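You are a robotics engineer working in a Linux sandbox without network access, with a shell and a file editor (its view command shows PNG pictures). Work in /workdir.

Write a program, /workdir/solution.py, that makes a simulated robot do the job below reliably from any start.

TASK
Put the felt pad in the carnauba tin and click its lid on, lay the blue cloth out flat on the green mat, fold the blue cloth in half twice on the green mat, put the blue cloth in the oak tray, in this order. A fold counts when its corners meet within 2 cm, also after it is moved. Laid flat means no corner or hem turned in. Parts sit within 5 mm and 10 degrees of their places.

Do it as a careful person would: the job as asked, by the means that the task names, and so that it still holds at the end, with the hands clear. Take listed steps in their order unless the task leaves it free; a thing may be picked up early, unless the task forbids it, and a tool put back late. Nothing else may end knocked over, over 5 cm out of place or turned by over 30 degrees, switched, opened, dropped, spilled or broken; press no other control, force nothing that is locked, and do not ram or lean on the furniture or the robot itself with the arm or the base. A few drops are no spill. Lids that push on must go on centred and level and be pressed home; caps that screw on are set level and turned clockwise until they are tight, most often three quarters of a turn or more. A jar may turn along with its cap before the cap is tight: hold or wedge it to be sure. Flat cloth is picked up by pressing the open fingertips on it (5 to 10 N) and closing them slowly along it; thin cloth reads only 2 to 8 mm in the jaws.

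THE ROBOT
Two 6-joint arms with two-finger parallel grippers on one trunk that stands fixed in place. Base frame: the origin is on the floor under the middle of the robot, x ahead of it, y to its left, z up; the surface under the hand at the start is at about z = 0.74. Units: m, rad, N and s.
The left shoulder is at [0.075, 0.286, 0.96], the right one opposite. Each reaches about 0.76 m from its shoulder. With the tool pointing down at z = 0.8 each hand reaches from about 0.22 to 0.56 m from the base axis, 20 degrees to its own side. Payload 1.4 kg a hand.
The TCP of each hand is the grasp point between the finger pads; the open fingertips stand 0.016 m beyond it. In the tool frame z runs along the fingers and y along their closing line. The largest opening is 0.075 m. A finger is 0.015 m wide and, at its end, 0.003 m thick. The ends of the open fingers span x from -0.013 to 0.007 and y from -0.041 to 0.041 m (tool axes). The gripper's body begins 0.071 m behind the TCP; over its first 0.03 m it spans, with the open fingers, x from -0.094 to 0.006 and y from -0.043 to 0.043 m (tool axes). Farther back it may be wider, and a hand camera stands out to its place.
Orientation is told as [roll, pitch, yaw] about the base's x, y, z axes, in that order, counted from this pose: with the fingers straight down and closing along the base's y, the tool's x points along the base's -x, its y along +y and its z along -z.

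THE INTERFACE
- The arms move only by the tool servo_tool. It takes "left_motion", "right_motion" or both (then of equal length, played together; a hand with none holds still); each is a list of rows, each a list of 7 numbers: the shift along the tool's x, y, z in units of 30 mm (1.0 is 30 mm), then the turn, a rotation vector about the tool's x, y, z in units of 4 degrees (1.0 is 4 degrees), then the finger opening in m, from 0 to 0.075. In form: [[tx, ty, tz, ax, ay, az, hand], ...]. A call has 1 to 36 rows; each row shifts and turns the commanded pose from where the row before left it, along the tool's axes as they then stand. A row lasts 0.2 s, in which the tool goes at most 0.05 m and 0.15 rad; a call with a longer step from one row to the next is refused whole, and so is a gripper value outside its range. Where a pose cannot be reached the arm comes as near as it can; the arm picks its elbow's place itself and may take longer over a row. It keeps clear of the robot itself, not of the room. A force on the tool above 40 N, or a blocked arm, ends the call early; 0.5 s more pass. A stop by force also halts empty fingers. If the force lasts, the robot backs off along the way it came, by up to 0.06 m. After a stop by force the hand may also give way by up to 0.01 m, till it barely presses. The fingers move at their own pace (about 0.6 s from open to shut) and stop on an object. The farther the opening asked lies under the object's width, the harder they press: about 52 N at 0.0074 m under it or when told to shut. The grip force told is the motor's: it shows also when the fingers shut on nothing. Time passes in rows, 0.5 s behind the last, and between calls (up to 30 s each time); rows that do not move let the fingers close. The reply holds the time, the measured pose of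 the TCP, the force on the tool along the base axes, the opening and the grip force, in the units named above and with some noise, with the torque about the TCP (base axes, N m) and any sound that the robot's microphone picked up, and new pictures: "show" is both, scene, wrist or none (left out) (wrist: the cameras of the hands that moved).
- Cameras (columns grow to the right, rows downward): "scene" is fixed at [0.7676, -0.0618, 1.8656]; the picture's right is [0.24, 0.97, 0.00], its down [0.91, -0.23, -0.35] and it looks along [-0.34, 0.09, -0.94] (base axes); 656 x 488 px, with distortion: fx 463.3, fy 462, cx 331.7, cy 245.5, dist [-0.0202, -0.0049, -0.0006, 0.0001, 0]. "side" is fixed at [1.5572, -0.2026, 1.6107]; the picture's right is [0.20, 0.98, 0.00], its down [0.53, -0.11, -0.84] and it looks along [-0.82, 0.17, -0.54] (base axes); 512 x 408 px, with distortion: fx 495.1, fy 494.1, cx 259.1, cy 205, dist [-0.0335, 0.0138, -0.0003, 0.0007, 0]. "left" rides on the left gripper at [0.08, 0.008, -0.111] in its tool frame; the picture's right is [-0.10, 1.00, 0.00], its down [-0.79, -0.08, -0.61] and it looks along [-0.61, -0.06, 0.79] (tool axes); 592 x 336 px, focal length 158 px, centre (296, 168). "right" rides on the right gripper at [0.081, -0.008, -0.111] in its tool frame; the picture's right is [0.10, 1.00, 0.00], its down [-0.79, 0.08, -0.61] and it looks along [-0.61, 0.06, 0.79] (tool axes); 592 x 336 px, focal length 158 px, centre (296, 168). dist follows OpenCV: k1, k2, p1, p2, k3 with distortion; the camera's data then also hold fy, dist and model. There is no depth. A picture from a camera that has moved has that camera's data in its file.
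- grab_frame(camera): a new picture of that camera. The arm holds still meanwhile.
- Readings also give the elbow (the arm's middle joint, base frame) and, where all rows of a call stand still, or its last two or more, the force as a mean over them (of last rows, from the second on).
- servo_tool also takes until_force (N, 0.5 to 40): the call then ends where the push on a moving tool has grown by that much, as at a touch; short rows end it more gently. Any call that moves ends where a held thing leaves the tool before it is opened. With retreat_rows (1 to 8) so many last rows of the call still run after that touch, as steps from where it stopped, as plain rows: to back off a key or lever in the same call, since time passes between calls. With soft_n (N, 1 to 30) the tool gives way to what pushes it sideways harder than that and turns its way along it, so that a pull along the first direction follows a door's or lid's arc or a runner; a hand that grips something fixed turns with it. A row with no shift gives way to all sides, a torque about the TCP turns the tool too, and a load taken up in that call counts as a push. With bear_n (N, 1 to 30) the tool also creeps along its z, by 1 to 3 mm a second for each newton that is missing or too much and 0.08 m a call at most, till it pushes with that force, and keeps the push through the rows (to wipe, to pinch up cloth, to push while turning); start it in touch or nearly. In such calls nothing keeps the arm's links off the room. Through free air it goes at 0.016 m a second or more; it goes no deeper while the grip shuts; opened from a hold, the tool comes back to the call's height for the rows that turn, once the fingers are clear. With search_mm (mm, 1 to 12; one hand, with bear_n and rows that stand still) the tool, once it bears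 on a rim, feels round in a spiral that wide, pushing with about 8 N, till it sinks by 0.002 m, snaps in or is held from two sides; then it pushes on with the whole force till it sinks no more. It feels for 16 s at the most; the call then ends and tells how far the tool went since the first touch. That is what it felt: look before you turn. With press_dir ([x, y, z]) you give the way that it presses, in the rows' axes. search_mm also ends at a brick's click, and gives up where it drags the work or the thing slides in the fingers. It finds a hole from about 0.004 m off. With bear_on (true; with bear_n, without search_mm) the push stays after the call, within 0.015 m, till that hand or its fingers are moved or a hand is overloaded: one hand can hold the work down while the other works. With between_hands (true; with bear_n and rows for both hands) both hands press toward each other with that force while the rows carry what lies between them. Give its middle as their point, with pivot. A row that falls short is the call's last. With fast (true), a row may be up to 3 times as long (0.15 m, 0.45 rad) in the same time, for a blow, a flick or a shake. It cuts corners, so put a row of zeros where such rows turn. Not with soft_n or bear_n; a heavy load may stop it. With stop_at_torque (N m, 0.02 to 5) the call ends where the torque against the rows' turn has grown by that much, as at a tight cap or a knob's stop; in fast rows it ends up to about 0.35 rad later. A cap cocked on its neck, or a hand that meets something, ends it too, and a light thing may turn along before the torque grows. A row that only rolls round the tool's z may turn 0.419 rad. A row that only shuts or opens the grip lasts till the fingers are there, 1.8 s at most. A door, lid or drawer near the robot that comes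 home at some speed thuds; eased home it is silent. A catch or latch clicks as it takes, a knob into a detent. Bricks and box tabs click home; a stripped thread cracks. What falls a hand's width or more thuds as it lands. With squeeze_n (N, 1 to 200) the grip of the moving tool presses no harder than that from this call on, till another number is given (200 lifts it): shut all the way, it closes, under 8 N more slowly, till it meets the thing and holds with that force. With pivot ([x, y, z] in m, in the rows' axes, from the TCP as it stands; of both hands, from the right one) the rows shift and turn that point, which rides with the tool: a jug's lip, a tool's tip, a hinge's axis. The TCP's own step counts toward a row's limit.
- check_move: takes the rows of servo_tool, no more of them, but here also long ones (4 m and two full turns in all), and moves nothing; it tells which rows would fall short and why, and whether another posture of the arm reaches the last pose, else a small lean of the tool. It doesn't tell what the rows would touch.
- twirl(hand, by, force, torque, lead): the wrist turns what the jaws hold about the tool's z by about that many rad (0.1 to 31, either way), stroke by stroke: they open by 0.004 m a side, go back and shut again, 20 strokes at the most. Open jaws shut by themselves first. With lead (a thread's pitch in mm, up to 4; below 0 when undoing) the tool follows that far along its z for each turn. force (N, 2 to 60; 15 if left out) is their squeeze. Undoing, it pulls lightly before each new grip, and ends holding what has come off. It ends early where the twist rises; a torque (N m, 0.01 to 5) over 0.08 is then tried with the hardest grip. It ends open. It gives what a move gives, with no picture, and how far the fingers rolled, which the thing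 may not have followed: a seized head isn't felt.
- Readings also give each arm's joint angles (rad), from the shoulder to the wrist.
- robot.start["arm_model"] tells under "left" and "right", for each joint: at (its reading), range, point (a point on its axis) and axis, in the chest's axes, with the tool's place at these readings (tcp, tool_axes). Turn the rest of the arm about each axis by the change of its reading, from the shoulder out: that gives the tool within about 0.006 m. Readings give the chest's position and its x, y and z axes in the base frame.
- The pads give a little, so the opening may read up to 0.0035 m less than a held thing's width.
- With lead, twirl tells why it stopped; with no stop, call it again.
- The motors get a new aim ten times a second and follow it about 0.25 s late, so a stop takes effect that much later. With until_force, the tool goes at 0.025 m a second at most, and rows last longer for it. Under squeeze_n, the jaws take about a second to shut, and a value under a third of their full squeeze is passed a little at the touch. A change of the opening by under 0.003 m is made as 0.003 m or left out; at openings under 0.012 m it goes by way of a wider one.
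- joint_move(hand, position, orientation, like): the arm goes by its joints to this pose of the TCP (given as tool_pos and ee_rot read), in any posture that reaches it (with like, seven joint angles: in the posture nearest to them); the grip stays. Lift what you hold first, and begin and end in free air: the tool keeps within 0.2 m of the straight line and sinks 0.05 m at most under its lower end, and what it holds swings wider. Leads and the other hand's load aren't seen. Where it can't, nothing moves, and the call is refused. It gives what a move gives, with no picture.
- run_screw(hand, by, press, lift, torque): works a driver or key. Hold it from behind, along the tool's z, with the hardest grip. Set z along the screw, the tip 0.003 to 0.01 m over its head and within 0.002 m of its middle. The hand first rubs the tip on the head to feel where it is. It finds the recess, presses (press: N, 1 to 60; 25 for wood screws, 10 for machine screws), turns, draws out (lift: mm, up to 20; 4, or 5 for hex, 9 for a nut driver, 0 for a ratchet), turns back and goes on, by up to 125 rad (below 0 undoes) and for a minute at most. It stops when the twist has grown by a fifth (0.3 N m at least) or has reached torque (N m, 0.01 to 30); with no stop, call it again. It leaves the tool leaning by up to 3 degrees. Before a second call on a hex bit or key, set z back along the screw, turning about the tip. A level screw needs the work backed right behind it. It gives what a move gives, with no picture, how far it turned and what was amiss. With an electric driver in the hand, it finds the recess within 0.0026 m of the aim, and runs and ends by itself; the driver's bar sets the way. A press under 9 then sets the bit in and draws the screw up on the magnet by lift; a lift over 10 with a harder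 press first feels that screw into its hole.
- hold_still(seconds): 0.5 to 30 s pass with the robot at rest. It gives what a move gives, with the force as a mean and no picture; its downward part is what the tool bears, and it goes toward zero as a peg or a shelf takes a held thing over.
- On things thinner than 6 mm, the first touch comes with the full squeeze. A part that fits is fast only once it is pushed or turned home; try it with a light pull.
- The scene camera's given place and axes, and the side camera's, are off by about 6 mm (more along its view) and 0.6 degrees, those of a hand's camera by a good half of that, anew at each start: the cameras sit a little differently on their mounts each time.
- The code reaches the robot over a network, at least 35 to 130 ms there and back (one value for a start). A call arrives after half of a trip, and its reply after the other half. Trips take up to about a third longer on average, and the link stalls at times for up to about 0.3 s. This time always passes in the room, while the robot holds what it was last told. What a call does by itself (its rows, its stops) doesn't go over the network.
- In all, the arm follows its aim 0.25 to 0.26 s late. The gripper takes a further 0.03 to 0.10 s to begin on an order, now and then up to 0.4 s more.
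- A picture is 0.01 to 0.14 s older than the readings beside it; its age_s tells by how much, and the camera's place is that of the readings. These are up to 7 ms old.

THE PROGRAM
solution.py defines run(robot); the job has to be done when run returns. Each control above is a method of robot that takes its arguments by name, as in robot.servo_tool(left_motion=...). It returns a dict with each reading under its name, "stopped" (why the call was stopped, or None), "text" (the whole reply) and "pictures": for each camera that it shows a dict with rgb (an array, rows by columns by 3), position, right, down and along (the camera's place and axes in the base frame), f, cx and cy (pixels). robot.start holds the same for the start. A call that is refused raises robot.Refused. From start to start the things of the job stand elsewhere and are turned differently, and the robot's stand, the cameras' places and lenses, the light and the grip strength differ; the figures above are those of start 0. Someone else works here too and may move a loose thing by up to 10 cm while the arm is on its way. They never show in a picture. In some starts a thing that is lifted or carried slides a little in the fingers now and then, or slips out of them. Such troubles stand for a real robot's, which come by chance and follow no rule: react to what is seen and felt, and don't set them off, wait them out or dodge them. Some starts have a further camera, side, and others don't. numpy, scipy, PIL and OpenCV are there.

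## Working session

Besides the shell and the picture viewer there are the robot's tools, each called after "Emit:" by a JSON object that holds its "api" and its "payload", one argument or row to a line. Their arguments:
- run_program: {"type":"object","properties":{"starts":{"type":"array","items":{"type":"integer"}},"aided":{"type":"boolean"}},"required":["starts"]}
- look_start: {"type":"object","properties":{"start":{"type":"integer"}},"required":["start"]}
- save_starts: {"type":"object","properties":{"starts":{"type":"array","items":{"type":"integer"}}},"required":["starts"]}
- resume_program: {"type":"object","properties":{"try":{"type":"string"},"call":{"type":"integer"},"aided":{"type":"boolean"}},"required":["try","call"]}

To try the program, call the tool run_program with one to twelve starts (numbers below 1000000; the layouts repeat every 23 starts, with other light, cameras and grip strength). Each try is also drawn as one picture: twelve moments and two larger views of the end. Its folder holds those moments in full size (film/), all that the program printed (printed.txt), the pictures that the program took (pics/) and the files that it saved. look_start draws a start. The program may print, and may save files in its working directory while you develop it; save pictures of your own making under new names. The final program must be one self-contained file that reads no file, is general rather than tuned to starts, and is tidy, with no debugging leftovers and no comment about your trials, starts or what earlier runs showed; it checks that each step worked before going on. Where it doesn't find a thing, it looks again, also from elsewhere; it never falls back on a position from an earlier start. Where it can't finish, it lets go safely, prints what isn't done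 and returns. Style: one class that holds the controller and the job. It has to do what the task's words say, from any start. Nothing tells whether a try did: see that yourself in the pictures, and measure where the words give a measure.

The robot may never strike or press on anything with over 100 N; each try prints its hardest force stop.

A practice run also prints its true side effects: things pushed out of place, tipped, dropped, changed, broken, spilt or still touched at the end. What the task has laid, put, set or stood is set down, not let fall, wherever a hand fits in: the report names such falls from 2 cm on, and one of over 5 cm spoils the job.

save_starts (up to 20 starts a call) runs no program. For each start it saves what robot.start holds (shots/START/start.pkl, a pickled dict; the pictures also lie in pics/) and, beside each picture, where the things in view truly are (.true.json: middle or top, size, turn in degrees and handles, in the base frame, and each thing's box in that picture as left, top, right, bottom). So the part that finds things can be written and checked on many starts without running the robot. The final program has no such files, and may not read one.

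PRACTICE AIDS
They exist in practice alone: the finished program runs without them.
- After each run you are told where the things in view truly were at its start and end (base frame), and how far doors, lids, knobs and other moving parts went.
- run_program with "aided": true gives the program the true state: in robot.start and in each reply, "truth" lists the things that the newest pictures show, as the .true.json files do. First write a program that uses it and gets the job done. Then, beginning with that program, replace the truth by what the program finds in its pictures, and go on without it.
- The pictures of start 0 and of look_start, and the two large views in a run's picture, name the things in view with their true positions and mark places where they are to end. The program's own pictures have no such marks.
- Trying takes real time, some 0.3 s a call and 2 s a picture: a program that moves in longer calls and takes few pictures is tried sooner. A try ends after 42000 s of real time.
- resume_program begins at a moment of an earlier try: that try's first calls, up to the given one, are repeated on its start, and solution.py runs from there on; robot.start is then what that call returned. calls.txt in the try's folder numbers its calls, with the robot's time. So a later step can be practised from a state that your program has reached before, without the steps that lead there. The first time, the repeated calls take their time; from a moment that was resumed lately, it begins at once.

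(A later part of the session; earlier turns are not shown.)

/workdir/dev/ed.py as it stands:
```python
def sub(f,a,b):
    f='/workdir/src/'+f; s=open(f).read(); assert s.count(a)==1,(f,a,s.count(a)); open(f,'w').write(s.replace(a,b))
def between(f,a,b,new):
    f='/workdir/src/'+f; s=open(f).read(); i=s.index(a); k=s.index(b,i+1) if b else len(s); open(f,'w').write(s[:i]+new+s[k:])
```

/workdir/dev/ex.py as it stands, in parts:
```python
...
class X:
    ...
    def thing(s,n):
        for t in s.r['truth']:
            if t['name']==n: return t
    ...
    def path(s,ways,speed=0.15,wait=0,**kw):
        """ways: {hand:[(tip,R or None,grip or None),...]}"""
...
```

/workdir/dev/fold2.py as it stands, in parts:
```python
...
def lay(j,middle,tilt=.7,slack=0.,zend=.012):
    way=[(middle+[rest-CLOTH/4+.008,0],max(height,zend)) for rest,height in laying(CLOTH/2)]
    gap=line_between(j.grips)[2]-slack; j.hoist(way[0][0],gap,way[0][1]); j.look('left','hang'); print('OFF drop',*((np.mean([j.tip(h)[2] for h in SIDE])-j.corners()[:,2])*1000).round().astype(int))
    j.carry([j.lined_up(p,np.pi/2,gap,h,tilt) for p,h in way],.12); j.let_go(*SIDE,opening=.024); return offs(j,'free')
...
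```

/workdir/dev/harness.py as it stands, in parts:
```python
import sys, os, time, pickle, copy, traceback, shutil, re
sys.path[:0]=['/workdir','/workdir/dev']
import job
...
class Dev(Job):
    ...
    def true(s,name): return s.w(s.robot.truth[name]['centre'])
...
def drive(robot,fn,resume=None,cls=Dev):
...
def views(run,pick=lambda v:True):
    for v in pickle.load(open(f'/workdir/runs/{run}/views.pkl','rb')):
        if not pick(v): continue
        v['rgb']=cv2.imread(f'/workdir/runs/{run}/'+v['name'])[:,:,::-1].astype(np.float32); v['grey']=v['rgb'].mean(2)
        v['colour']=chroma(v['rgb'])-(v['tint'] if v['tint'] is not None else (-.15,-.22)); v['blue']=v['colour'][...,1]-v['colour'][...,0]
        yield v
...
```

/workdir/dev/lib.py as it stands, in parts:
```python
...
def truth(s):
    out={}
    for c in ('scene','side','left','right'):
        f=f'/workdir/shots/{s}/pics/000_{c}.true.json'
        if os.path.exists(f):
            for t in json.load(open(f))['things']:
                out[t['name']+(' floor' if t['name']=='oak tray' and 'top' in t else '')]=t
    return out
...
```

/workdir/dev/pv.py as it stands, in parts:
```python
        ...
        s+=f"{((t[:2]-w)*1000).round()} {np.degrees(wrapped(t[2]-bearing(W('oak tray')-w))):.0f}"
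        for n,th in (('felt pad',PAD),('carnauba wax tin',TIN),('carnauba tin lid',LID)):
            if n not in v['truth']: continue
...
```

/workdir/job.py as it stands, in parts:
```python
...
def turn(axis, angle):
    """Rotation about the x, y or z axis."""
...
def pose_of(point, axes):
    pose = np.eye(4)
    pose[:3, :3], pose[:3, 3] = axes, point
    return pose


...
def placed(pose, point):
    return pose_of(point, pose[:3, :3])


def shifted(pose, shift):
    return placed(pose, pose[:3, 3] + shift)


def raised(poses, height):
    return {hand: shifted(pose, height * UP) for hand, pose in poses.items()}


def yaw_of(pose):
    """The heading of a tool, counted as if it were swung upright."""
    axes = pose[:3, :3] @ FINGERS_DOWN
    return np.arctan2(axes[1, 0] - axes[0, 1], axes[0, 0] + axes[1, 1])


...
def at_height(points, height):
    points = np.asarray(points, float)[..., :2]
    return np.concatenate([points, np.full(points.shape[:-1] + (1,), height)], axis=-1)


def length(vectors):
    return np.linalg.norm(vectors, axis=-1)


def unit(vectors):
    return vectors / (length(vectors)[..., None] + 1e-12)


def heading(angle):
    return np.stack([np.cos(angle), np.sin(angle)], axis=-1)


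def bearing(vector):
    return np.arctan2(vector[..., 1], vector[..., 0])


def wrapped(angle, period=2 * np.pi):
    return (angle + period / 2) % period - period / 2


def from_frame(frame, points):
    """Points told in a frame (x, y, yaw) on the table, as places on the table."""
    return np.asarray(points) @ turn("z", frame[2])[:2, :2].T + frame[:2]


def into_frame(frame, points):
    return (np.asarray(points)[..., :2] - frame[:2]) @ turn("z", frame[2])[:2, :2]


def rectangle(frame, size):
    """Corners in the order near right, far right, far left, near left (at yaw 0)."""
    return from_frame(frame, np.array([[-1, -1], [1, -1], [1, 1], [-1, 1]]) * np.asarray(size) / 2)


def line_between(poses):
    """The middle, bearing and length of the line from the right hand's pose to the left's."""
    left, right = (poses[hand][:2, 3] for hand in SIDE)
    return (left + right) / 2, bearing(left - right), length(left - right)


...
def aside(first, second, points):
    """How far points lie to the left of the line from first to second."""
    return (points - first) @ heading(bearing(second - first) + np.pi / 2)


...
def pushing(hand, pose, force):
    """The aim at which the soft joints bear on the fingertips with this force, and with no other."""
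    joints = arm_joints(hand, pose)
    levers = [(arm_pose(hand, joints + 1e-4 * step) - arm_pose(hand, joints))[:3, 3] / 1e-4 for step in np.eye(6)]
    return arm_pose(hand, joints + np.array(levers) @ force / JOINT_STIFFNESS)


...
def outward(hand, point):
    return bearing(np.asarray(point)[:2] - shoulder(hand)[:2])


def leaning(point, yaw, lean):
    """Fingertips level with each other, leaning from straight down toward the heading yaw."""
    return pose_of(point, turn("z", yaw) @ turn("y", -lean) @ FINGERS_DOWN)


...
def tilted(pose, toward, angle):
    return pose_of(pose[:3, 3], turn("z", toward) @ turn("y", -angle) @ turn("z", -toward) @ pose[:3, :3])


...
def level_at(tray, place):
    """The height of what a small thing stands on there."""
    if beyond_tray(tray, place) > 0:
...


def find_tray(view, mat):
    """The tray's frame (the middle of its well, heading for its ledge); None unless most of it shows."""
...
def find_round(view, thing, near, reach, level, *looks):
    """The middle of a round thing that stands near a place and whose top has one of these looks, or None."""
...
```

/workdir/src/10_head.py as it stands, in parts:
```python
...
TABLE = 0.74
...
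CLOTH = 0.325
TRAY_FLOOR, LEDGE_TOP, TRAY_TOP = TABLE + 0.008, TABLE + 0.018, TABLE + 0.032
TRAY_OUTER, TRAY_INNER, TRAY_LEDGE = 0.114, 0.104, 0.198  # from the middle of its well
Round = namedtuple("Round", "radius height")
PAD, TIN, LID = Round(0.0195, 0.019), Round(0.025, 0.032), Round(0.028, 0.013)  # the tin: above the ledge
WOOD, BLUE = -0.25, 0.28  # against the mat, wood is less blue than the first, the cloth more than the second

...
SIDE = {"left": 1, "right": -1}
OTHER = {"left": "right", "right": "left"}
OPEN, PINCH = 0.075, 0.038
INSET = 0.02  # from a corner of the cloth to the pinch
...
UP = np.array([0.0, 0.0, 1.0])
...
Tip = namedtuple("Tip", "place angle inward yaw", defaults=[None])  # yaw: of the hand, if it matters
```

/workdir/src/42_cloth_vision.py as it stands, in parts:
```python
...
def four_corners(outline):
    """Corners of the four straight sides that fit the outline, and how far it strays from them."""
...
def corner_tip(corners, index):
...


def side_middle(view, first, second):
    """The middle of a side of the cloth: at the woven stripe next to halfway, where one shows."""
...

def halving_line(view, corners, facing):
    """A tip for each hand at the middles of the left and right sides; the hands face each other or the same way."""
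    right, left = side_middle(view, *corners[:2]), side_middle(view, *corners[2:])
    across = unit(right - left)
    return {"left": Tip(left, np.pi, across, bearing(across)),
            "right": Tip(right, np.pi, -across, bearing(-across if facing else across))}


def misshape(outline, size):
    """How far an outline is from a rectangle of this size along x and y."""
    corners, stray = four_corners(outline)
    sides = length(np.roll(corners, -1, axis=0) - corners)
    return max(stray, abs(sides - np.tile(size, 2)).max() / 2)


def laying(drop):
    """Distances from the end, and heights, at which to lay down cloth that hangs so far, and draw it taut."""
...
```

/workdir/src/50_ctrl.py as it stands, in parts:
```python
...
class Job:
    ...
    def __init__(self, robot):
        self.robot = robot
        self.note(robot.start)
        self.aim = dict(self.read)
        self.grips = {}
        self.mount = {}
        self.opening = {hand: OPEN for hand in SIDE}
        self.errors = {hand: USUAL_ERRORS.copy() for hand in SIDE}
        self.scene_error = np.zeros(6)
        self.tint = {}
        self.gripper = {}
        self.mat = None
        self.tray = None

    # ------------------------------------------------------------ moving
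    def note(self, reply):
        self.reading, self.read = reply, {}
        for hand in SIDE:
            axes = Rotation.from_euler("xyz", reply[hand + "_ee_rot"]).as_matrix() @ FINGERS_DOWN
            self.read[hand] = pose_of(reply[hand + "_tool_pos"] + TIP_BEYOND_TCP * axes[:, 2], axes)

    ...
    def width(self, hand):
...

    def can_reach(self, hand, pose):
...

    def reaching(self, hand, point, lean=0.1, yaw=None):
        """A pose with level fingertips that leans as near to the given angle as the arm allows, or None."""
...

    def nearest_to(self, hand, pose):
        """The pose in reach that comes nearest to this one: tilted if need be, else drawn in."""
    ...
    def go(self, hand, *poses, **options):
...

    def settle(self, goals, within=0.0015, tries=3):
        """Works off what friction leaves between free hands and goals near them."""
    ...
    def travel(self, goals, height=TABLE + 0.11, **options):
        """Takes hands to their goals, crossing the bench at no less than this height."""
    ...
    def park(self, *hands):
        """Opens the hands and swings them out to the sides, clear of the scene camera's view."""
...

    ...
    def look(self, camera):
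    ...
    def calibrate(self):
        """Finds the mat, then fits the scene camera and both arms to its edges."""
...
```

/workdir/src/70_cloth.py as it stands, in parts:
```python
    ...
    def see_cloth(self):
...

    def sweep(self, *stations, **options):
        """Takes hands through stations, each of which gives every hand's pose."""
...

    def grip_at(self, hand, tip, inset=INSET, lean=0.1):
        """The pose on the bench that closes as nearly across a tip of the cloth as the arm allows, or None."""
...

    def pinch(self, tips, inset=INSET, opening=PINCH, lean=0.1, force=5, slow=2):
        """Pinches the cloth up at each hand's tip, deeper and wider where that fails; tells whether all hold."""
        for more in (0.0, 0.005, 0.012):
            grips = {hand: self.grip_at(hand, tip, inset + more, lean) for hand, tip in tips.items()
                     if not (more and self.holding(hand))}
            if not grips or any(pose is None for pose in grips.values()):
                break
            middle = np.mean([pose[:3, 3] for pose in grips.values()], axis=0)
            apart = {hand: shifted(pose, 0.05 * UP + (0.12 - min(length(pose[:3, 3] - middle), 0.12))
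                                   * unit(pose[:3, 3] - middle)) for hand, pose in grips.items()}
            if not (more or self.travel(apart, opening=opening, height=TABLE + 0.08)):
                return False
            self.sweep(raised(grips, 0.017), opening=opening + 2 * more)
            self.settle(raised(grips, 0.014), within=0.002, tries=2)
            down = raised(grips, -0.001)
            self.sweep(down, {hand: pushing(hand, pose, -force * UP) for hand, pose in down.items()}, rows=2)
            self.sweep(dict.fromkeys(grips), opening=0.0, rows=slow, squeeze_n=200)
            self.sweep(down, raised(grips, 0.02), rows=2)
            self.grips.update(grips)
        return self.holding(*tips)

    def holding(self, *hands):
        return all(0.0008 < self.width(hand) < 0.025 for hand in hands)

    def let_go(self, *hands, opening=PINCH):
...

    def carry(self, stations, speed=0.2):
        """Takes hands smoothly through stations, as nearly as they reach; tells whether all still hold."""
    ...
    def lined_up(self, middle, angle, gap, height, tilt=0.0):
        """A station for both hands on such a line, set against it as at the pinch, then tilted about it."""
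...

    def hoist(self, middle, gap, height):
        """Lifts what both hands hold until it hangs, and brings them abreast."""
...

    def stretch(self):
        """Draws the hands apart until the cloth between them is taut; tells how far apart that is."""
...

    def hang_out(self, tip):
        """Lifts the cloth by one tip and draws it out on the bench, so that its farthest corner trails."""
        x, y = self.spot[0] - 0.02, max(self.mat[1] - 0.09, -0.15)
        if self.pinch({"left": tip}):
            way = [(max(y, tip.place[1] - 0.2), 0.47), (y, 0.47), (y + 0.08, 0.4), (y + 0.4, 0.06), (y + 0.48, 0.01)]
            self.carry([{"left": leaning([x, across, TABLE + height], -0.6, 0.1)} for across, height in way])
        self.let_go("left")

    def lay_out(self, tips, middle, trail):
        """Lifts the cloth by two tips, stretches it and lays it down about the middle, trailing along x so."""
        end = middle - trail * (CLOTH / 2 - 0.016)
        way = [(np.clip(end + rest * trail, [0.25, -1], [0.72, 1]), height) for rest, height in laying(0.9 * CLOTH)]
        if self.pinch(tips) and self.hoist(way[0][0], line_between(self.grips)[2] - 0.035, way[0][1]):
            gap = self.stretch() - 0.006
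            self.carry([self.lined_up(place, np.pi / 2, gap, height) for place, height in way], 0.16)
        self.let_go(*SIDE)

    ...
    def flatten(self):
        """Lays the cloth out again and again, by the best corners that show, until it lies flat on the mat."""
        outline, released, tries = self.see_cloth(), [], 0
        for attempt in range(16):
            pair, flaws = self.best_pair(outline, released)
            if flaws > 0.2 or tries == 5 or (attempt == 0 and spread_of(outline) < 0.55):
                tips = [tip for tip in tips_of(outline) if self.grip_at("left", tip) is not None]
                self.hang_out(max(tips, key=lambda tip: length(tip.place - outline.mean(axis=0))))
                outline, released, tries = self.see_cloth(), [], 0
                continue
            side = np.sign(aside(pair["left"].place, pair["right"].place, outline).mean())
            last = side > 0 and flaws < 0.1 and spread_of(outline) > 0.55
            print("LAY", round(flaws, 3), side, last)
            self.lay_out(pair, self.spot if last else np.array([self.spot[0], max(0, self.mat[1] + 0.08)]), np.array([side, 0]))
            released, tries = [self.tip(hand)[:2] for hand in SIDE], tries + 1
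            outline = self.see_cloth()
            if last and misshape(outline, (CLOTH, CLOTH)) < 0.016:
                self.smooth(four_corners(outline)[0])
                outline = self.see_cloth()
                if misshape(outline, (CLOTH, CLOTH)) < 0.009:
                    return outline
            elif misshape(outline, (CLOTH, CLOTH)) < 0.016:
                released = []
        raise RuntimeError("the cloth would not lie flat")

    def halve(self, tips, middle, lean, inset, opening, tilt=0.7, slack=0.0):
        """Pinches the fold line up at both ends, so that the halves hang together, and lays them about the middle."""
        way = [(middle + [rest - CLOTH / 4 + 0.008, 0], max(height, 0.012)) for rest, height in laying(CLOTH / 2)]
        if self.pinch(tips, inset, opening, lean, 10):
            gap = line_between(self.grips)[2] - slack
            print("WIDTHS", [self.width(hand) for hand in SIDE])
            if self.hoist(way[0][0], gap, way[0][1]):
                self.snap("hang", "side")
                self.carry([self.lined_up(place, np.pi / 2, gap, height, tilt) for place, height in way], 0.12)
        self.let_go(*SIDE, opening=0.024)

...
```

```bash
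cd /workdir && cp -r src src_old_064 && cat > src/60_tray.py <<'E'

    def views_of(self, place, height):
        """Pictures of a place, one after the other: the scene camera's, then the right hand's from above."""
        self.park()
        yield self.look("scene")
        for shift in ([0.0, 0.0], [-0.06, 0.06], [0.0, -0.08]):
            point = at_height(place + shift, TABLE + height)
            self.travel({"right": self.nearest_to("right", leaning(point, outward("right", point), -0.4))}, rest=1)
            yield self.look("right")

    # ------------------------------------------------------------ the tray

    def see_tray(self, near):
        for view in self.views_of(near, 0.2):
            tray = find_tray(view, self.mat)
            if tray is not None:
                self.tray = tray
                return
        raise RuntimeError("the oak tray was not found")

    def slide_tray(self, goal, within):
        """Slides the tray over the bench by the wall that lies most in line with its middle."""
        for _ in range(4):
            shift, middle = goal - self.tray[:2], from_frame(self.tray, [0.04, 0])
            if length(shift) < within:
                return
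            grips = []
            for side, along in product(np.pi * np.array([0.5, 1, 1.5]), np.linspace(-0.07, 0.07, 8)):
                place = from_frame(self.tray, TRAY_WALL * heading(side) + along * heading(side + np.pi / 2))
                facing = outward("right", place + shift / 2)
                yaw = facing + wrapped(self.tray[2] + side + np.pi / 2 - facing, np.pi)
                ends = [self.reaching("right", at_height(end, TRAY_FLOOR + 0.015), yaw=yaw)
                        for end in (place, place + shift)]
                if all(end is not None for end in ends):
                    grips.append((abs(aside(middle, middle + shift, place)), *ends))
            if not grips:
                break
            _, start, end = min(grips, key=lambda grip: grip[0])
            self.travel({"right": shifted(start, 0.025 * UP)}, opening=0.028)
            self.settle({"right": shifted(start, 0.025 * UP)})
            self.go("right", start, speed=0.08)
            self.go("right", None, opening=0.0, squeeze_n=200)
            if self.width("right") > 0.004:
                self.go("right", end, speed=0.06)
                self.settle({"right": end}, within=0.003, tries=1)
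            self.let_go("right", opening=0.024)
            self.see_tray(goal)
        if length(goal - self.tray[:2]) > within + 0.01:
            raise RuntimeError("the tray would not slide")

    def plan_bench(self):
        """Chooses where the tray stands during the work, and over which corner of its well the cloth will come."""
        reach = from_frame(self.tray, list(product((-TRAY_OUTER, TRAY_LEDGE), (-TRAY_OUTER, TRAY_OUTER))))
        away = min(0, self.spot[1] - CLOTH / 2 - 0.045 - reach[:, 1].max())
        plans = []
        for corner, hindrance in ((-1, 0.6), (1, 0.15), (3, 0.0), (5, 0.0)):
            way = self.tray[2] + corner * np.pi / 4
            start = self.tray[0] + RUN_UP * np.cos(way)
            ahead = np.clip(start, max(self.mat[0] - 0.12, 0.35), 0.6) - start
            plans.append((abs(wrapped(way - np.pi / 2)) + hindrance + 4 * abs(ahead), ahead, corner * np.pi / 4))
        _, ahead, self.entry = min(plans)
        return self.tray[:2] + [ahead, away]

    # ------------------------------------------------------------ pad, tin and lid

    def spy(self, view, thing, near, reach):
        """The middle of the top of pad or lid, if it shows near a place."""
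        for within in (reach, 0.02):
            on_tin = thing is LID and length(near - self.tin) < 0.02
            level = SEAT if on_tin else level_at(self.tray, near)
            near = find_round(view, thing, near, within, level, thing.look)
            if near is None:
                return None
        return at_height(near, level + thing.height)

    def seek(self, thing):
        middle = from_frame(self.tray, [0.07, 0])
        for view in self.views_of(middle, 0.16):
            top = self.spy(view, thing, middle, 0.3)
            if top is not None:
                return top
        raise RuntimeError(f"the {thing.name} was not found")

    def seek_tin(self):
        ledge = from_frame(self.tray, [(TRAY_OUTER + TRAY_LEDGE) / 2, 0])
        for view in self.views_of(ledge, 0.16):
            self.tin = find_round(view, TIN, ledge, 0.12, LEDGE_TOP, TIN.look)
            if self.tin is not None and self.see_tin(TIN.look):
                return
        raise RuntimeError("the tin was not found")

    def see_tin(self, look):
        """Measures the open tin's place from close by; tells whether its inside has this look."""
        for height in (0.035, 0.06):
            above = self.reaching("right", at_height(self.tin, LEDGE_TOP + TIN.height + height), 0.2)
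            if above is None:
                raise RuntimeError("the tin is out of reach")
            self.travel({"right": above}, height=above[2, 3], opening=OPEN, rest=1)
            place = find_round(self.look("right"), TIN, self.tin, 0.03, LEDGE_TOP, look)
            if place is not None:
                self.tin = place
                return True
        return False

    def grip_round(self, top, opening):
        """The pose at a round thing's top that keeps the fingers off tin and walls, with a lean that suits the tin."""
        def cramped(twist):
            fingers = rectangle(np.r_[top[:2], outward("right", top) + twist], (0.024, opening + 0.01))
            walls = abs(abs(into_frame(self.tray, fingers)).max(axis=1) - TRAY_WALL) - 0.005
            return 0.002 * abs(twist) - min(walls.min(), length(fingers - self.tin).min() - 0.034, 0.006)

        for twist, lean in product(sorted(np.arange(-1.5, 1.6, 0.25), key=cramped), np.arange(0.1, 0.8, 0.04)):
            grip = leaning(top, outward("right", top) + twist, lean)
            at_tin = leaning(at_height(self.tin, SEAT), outward("right", self.tin), lean)
            if all(self.can_reach("right", shifted(pose, up * UP)) for pose in (grip, at_tin) for up in (-0.02, 0.05)):
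                return grip, at_tin
        raise RuntimeError("a part lies out of reach")

    def fetch(self, thing, squeeze):
        """Picks pad or lid up once it stays where it was seen; the pose that holds it on the tin's seat, or None."""
        top, opening = self.seek(thing), 2 * thing.radius + 0.016
        for _ in range(5):
            grip, at_tin = self.grip_round(top, opening)
            self.travel({"right": shifted(grip, 0.012 * UP)}, height=TRAY_TOP + 0.045, opening=opening, rest=2)
            seen, top = top, self.spy(self.look("right"), thing, top[:2], 0.12)
            if top is None:
                top = self.seek(thing)
            elif length(top - seen) < 0.008:
                break
        else:
            return None
        self.settle({"right": placed(grip, top + 0.005 * UP)})
        self.settle({"right": placed(grip, top - 0.009 * UP)}, tries=2)
        self.go("right", None, opening=0.0, squeeze_n=squeeze)
        depth = top[2] - self.tip("right")[2]
        if self.holds(thing):
            self.go("right", placed(grip, at_height(top, max(top[2], TRAY_TOP + thing.height))), speed=0.1)
        if self.holds(thing):
            return shifted(at_tin, (thing.height - depth) * UP)
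        self.let_go("right", opening=opening)
        return None

    def holds(self, thing):
        return -0.011 < self.width("right") - 2 * thing.radius < 0.005

    def bring(self, thing, seated):
        """Carries pad or lid over the tin; the seated pose, corrected for how it sits in the fingers, or None."""
        above = shifted(seated, 0.02 * UP)
        self.go("right", shifted(above, at_height(0.06 * unit(self.tip("right")[:2] - self.tin), 0)), above,
                speed=0.1, rest=1)
        view = self.look("right")
        tip = self.tip("right")
        middle = find_round(view, thing, tip, 0.015, tip[2] + SEAT - seated[2, 3], "felt", "metal")
        if not self.holds(thing):
            self.let_go("right", opening=OPEN)
            return None
        return seated if middle is None else shifted(seated, at_height(tip[:2] - middle, 0))

    def put_pad_in_tin(self):
        self.seek_tin()
        for _ in range(5):
            seated = self.fetch(PAD, 15)
            seated = None if seated is None else self.bring(PAD, seated)
            if seated is not None:
                self.settle({"right": shifted(seated, 0.014 * UP)}, within=0.001)
                self.settle({"right": shifted(seated, 0.001 * UP)}, tries=2)
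                self.let_go("right", opening=self.width("right") + 0.014)
            if self.see_tin(PAD.look):
                return
        raise RuntimeError("the pad would not go into the tin")

    def seat_lid(self, seated):
        """Hooks the tilted lid over the tin's near rim and rolls it level; tells whether it sank onto its seat."""
        yaw, middle = yaw_of(seated), at_height(self.tin, SEAT + LID.height / 2)

        def held(out, up, tilt=0.0):
            swing = tilted(pose_of(middle, np.eye(3)), yaw, tilt) @ shifted(seated, -middle)
            return shifted(swing, at_height(out * heading(yaw), up))

        self.go("right", held(-0.008, 0.027, 0.33))
        self.settle({"right": held(-0.008, 0.012, 0.33)})
        self.settle({"right": held(0.003, 0.011, 0.33)})
        self.go("right", held(0.008, 0.001), held(0.0, -0.005), rows=6, rest=1)
        print("OFF seat %.1f" % ((self.tip("right")[2] - seated[2, 3]) * 1000))
        return self.tip("right")[2] < seated[2, 3] + 0.004

    def press_home(self):
        """Bears down harder and harder until a click is heard, then eases off."""
        pose = self.pose("right")
        for force in range(9, 46, 4):
            if self.clicked or not self.go("right", pushing("right", pose, -force * UP), rows=2):
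                break
        print("OFF click", force, self.clicked)
        self.go("right", pose, rows=3)

    def put_lid_on(self):
        for _ in range(4):
            seated = self.fetch(LID, 200)
            for miss in ([0, 0], [-2, 2], [-2, -2], [3, 0], [0, 4], [0, -4]):
                aim = None if seated is None else self.bring(LID, seated)
                self.clicked = False
                if aim is None:
                    break
                if self.seat_lid(shifted(aim, turn("z", yaw_of(aim)) @ at_height(miss, 0) / 1000)) or self.clicked:
                    self.press_home()
                if self.clicked:
                    break
                self.go("right", shifted(aim, 0.03 * UP), speed=0.08)
            self.let_go("right", opening=OPEN)
            top = self.spy(self.look("right"), LID, self.tin, 0.02)
            print("OFF lid", None if top is None else ((top[:2] - self.tin) * 1000).round())
            if self.clicked and top is not None:
                return
        raise RuntimeError("the lid would not click on")

E
python3 - <<'E'
import sys; sys.path.insert(0,'/workdir/dev')
from ed import *
between('10_head.py','TRAY_OUTER, TRAY_INNER','WOOD, BLUE','''TRAY_INNER, TRAY_WALL, TRAY_OUTER, TRAY_LEDGE = 0.104, 0.109, 0.114, 0.198  # from the middle of its well
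RUN_UP = 0.31  # from the folded cloth to the middle of the well
Round = namedtuple("Round", "name radius height look")
PAD = Round("felt pad", 0.0195, 0.019, "felt")
TIN = Round("tin", 0.025, 0.032, "wax")  # as it stands out of the ledge
LID = Round("lid", 0.028, 0.013, "metal")
SEAT = LEDGE_TOP + 0.023  # the lower edge of the lid on the tin
''')
sub('50_ctrl.py','''        self.robot = robot
''','''        self.robot = robot
        self.clicked = False
''')
sub('50_ctrl.py','''        self.mat = None
        self.tray = None
''','''        self.scene = self.mat = self.spot = self.tray = self.home = self.entry = self.tin = None
''')
sub('50_ctrl.py','''        self.reading, self.read = reply, {}
''','''        self.reading, self.read = reply, {}
        self.clicked |= any(sound in str(reply.get("heard")) for sound in ("snap", "click"))
''')
f='70_cloth.py'
between(f,'    def pinch(','    def holding','''    def hover(self, grips, opening):
        """Brings the hands, from outside, to just above their grips; tells whether they got there."""
        middle = np.mean([pose[:3, 3] for pose in grips.values()], axis=0)
        apart = {hand: shifted(pose, 0.05 * UP + (0.12 - min(length(pose[:3, 3] - middle), 0.12))
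                               * unit(pose[:3, 3] - middle)) for hand, pose in grips.items()}
        there = all(length(self.tip(hand) - pose[:3, 3]) < 0.04 for hand, pose in grips.items())
        if not (there or self.travel(apart, opening=opening, height=TABLE + 0.08)):
            return False
        self.sweep(raised(grips, 0.019), opening=opening)
        self.settle(raised(grips, 0.016), within=0.002, tries=2)
        self.grips.update(grips)
        return True

    def shut_slowly(self, *hands):
        self.sweep(dict.fromkeys(hands), opening=0.0, rows=int(self.opening[hands[0]] / 0.0059), squeeze_n=200)

    def nip(self, grips, lift=0.02):
        """Presses the open fingers on the cloth, closes them along it and lifts the tuck."""
        down = raised(grips, -0.001)
        self.sweep(down, {hand: pushing(hand, pose, -self.force * UP) for hand, pose in down.items()}, rows=2)
        self.shut_slowly(*grips)
        self.sweep(down, raised(grips, lift), rows=2)

    force = 4

    def pinch(self, tips, inset=INSET, opening=PINCH, lean=0.1):
        """Pinches the cloth up at each hand's tip, deeper and wider where that fails; tells whether all hold."""
        for more in (0.0, 0.005, 0.012):
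            grips = {hand: self.grip_at(hand, tip, inset + more, lean) for hand, tip in tips.items()
                     if not (more and self.holding(hand))}
            if not grips or any(pose is None for pose in grips.values()):
                break
            if self.hover(grips, min(opening + 2 * more, WIDE_PINCH)):
                self.nip(grips)
        return self.holding(*tips)

''')
sub('10_head.py','OPEN, PINCH = 0.075, 0.038','OPEN, WIDE_PINCH, PINCH = 0.075, 0.072, 0.038')
sub(f,'''        if self.pinch(tips) and self.hoist(way[0][0], line_between(self.grips)[2] - 0.035, way[0][1]):
            gap = self.stretch() - 0.006
''','''        if self.pinch(tips):
            gap = line_between(self.grips)[2] - 0.035
            if self.hoist(way[0][0], gap, way[0][1]):
                gap = self.stretch() - 0.006
''')
sub(f,'''    def hang_out(self, tip):''','''    def hang_out(self, tip, inset=INSET, opening=PINCH):''')
sub(f,'''self.pinch({"left": tip}):''','''self.pinch({"left": tip}, inset, opening):''')
sub(f,'''                    return outline
''','''                    return four_corners(outline)[0]
''')
between(f,'    def halve(',None,'''    def lay_halves(self, middle):
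        """Lifts the fold line, so that the halves hang together, and lays them down about the middle."""
        way = [(middle + [rest - CLOTH / 4 + 0.02, 0], max(height, 0.012)) for rest, height in laying(CLOTH / 2 - 0.01)]
        if self.holding(*SIDE):
            gap = line_between(self.grips)[2]
            self.mark("two")
            self.hoist(way[0][0], gap, way[0][1])
            self.mark("hang")
            self.carry([self.lined_up(place, np.pi / 2, gap, height, 0.7) for place, height in way], 0.12)
        self.let_go(*SIDE, opening=0.024)

    def mark(self, tag):
        pass

    def fold_once(self, corners):
        self.pinch(halving_line(self.scene, corners), 0.012, WIDE_PINCH)
        self.lay_halves(np.array([max(0.44, self.mat[0] - 0.11), self.spot[1]]))

    def fold_again(self, corners, lift=0.05, inset=(0.028, 0.008), clasp=0.004):
        """Raises the middle of the first fold into a tent, so that the other hand can take both hems."""
        tips = halving_line(self.scene, corners)
        grips = {hand: self.grip_at(hand, tips[hand], inset, 0.45) for hand, inset in zip(SIDE, inset)}
        if all(pose is not None for pose in grips.values()) and self.hover(grips, WIDE_PINCH):
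            self.mark("over")
            if lift:
                self.nip({"right": grips["right"]}, lift)
                self.mark("one")
                self.go("left", shifted(grips["left"], clasp * UP), rows=2)
                self.shut_slowly("left")
            else:
                self.nip(grips)
            self.sweep(raised(grips, 0.025), rows=2)
        self.lay_halves(np.array([max(0.44, self.mat[0] - 0.11), corners[:, 1].mean()]))

    def swivel(self, corners, goal):
        """Presses on two opposite corners of the halved cloth and turns it on the mat, till its fold lies on the right."""
        middle, angle = corners.mean(axis=0), np.pi / 2 - bearing(corners[1:3].mean(axis=0) - corners.mean(axis=0))
        tips = {"left": corner_tip(corners, 2), "right": corner_tip(corners, 0)}
        stations, pressed = [], []
        for part in np.linspace(0, 1, 21):
            frame = np.r_[middle + part * (goal - middle), part * angle]
            points = {hand: from_frame(frame, tip.place + 0.045 * tip.inward - middle) for hand, tip in tips.items()}
            stations.append({hand: self.nearest_to(hand, leaning(at_height(point, TABLE + 0.003),
                                                                 frame[2] - 0.8 - 0.5 * SIDE[hand], 0.0))
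                             for hand, point in points.items()})
            pressed.append({hand: pushing(hand, pose, at_height(unit(points[hand] - frame[:2]), -6))
                            for hand, pose in stations[-1].items()})
        self.travel(raised(stations[0], 0.025), opening=0.0)
        self.sweep(stations[0], pressed[0], rows=2)
        self.sweep(*pressed, speed=0.1)
        self.sweep(stations[-1], raised(stations[-1], 0.04))
        self.park("left")

    def steer(self, places, angle):
        """Presses the open fingers on the folded cloth and slides it through the places, turning it on the first leg."""
        places = np.concatenate([np.linspace(first, second, 16) for first, second in zip(places, places[1:])])
        yaw = (outward("right", places[0]) + outward("right", places[-1]) - angle) / 2
        poses = [self.reaching("right", at_height(place, level_at(self.tray, place) + 0.006),
                               yaw=yaw + angle * min(step / 15, 1)) for step, place in enumerate(places)]
        if all(pose is not None for pose in poses) and self.travel({"right": shifted(poses[0], 0.025 * UP)}, opening=OPEN):
            self.go("right", poses[0], pushing("right", poses[0], -4 * UP), rows=2)
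            self.go("right", *(pushing("right", pose, -4 * UP) for pose in poses), speed=0.1, rest=1)
            self.go("right", shifted(self.pose("right"), 0.04 * UP))

    def tow(self, corners, inset=0.02, opening=0.042, high=0.044, twist=np.pi / 2):
        """Draws the folded cloth by its closed corner, low over a corner of the tray, into the well."""
        tip = corner_tip(corners, 0)
        facing = outward("right", (tip.place + self.tray[:2]) / 2)
        tip = tip._replace(yaw=facing + wrapped(bearing(tip.inward) + twist - facing, np.pi))
        if self.pinch({"right": tip}, inset, opening, 0.0):
            grip, back = self.grips["right"], heading(self.tray[2] + self.entry)
            way = [(grip[:2, 3] - 0.015 * back, high), (self.tray[:2] + 0.05 * back, high),
                   (self.tray[:2] - 0.03 * back, 0.035), (self.tray[:2] - 0.085 * back, 0.018)]
            self.mark("towed")
            self.carry([{"right": placed(grip, at_height(place, TABLE + height))} for place, height in way], 0.08)
            self.mark("towed")
        self.let_go("right", opening=0.024)

    def see_square(self, closed):
        """Corners of the folded cloth, beginning with the closed one, which lies at about this bearing."""
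        corners = four_corners(self.see_cloth())[0]
        return np.roll(corners, -np.argmax(corners @ heading(closed)), axis=0)

    def line_up(self, corners):
        way = self.tray[2] + self.entry
        start = self.tray[:2] + RUN_UP * heading(way)
        for _ in range(3):
            middle, angle = corners.mean(axis=0), wrapped(way - bearing(corners[2] - corners[0]))
            if abs(angle) < 0.08 and length(middle - start) < 0.015:
                break
            self.steer([middle, [start[0], max(middle[1], start[1])], start], angle)
            corners = self.see_square(way + np.pi)
        return corners

''')
between('42_cloth_vision.py','def halving_line','def misshape','''def halving_line(view, corners):
    """A tip for each hand at the middles of the left and right sides, such that the hands face each other."""
    right, left = side_middle(view, *corners[:2]), side_middle(view, *corners[2:])
    across = unit(right - left)
    return {"left": Tip(left, np.pi, across, bearing(across)), "right": Tip(right, np.pi, -across, bearing(-across))}


''')
E
./build.sh
cat > dev/full.py <<'E'
from harness import *
def run_no(): return int(os.path.basename(os.getcwd())[:3])
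def S(x): return str((np.asarray(x)*1000).round().astype(int).tolist()).replace(' ','')
class Lab(Dev):
    def mark(s,tag):
        s.look('left' if tag!='towed' else 'right',tag)
        if tag=='two': s.look('right',tag); print('OFF w',*['%.1f'%(s.width(h)*1000) for h in SIDE])
        if tag=='hang': print('OFF drop',S(np.mean([s.tip(h)[2] for h in SIDE])-s.corners()[:,2]))
        if tag=='towed': t=s.corners(); print('OFF w%.1f %.0f'%(s.width('right')*1000,length(t[:,None]-t).max()*1000))
    def half(s,tag):
        o=s.see_cloth(); s.views[-1]['tag']=tag; t=s.corners(); D=length(t[:,None]-t)
        pr=sorted([(a,b) if t[a,2]>t[b,2] else (b,a) for a in range(4) for b in range(a) if D[a,b]<.12],key=lambda p:-t[p[0],1])
        print('OFF',tag,'#%d'%s.robot.n,S([t[a]-t[b] for a,b in pr])); return four_corners(o)[0],(max(D[a,b] for a,b in pr) if len(pr)==2 else 1)
    def square(s,tag,c):
        s.views[-1]['tag']=tag; t=s.corners(); t=t[np.argsort(t[:,2])]; f=np.r_[t.mean(0)[:2],bearing(c[2]-c[0])-np.pi/4]; d=length(t[:,None]-t).max()
        print('OFF',tag,'#%d'%s.robot.n,S(np.c_[into_frame(f,t),t[:,2]-t[0,2]]),'=%.0f'%(d*1000)); return d
    def begin(s):
        s.calibrate(); s.spot=np.clip([.44,0],s.mat[:2]-.035,s.mat[:2]+.03); s.see_tray(s.mat[:2]-[0,.33]); s.home=s.tray
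    def small(s):
        s.put_pad_in_tin(); print('OFF pad t%d'%s.robot.t,S(s.true('felt pad')-s.true('carnauba wax tin')))
        s.put_lid_on(); print('OFF t%d'%s.robot.t,S(s.true('carnauba tin lid')-s.true('carnauba wax tin')))
E
cat > dev/of.py <<'E'
import sys,glob,os
for a in sys.argv[1:]:
  for p in sorted(glob.glob(f'/workdir/runs/{a}' if '_' in a else f'/workdir/runs/{a}_*'),key=lambda p:int(p.split('start')[1])):
    r=os.path.basename(p); print(r[:3]+'/'+r.split('start')[1],' | '.join(l[4:].strip() for l in open(p+'/log.txt') if l.startswith(('OFF','RESULT EXC'))).replace('| NL','\n   '))
E
cat > solution.py <<'E'
import sys; sys.path.insert(0,'/workdir/dev')
from full import *
def exp(j):
    j.begin()
    try: j.small()
    except RuntimeError as e: print('OFF',e)
    j.slide_tray(j.plan_bench(),.015)
    for k in range(2):
        c=j.flatten(); print('OFF NL flat t%d #%d'%(j.robot.t,j.robot.n),j.robot.truth['blue cloth']['lies_open'])
        j.fold_once(c); c,d=j.half('f1')
        if d<.03:
            j.swivel(c,np.array([j.spot[0],np.clip(0,j.mat[1]-.1,j.mat[1]+.1)])); c,d=j.half('sw')
            j.fold_again(c,*([(0,(.018,.018)),()][k])); c=j.see_square(-2.36); d=j.square('f2',c)
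        if k==0: j.hang_out(corner_tip(c,2),.04,.028)
    if d<.05:
        c=j.line_up(c); j.square('up',c); print('OFF entry',round(np.degrees(j.entry))); j.tow(c); c=j.see_square(j.tray[2]+j.entry+np.pi); j.square('in',c)
        j.slide_tray(j.home[:2],.012); c=j.see_square(j.tray[2]+j.entry+np.pi); j.square('home',c)
def run(robot): drive(robot,exp,cls=Lab)
E
```

```text
(no output)
```

```bash
cd /workdir && cp solution.py dev/batch_full.py && cat > solution.py <<'E'
import sys; sys.path.insert(0,'/workdir/dev')
from full import *
def exp(j):
    j.begin()
    try: j.small()
    except RuntimeError as e: print('OFF',e)
    g=j.plan_bench(); print('OFF entry',round(np.degrees(j.entry)),round(np.degrees(wrapped(j.entry+j.tray[2]))),S(g-j.tray[:2])); j.slide_tray(g,.015); print('OFF',S(j.tray-np.r_[g,j.home[2]]),j.views[-1]['camera'],S(j.w(j.robot.truth['oak tray floor']['top'])[:2]-j.tray[:2]))
    j.slide_tray(j.home[:2],.012); print('OFF',S(j.tray-j.home))
def run(robot): drive(robot,exp,cls=Lab)
E
```

```text
(no output)
```

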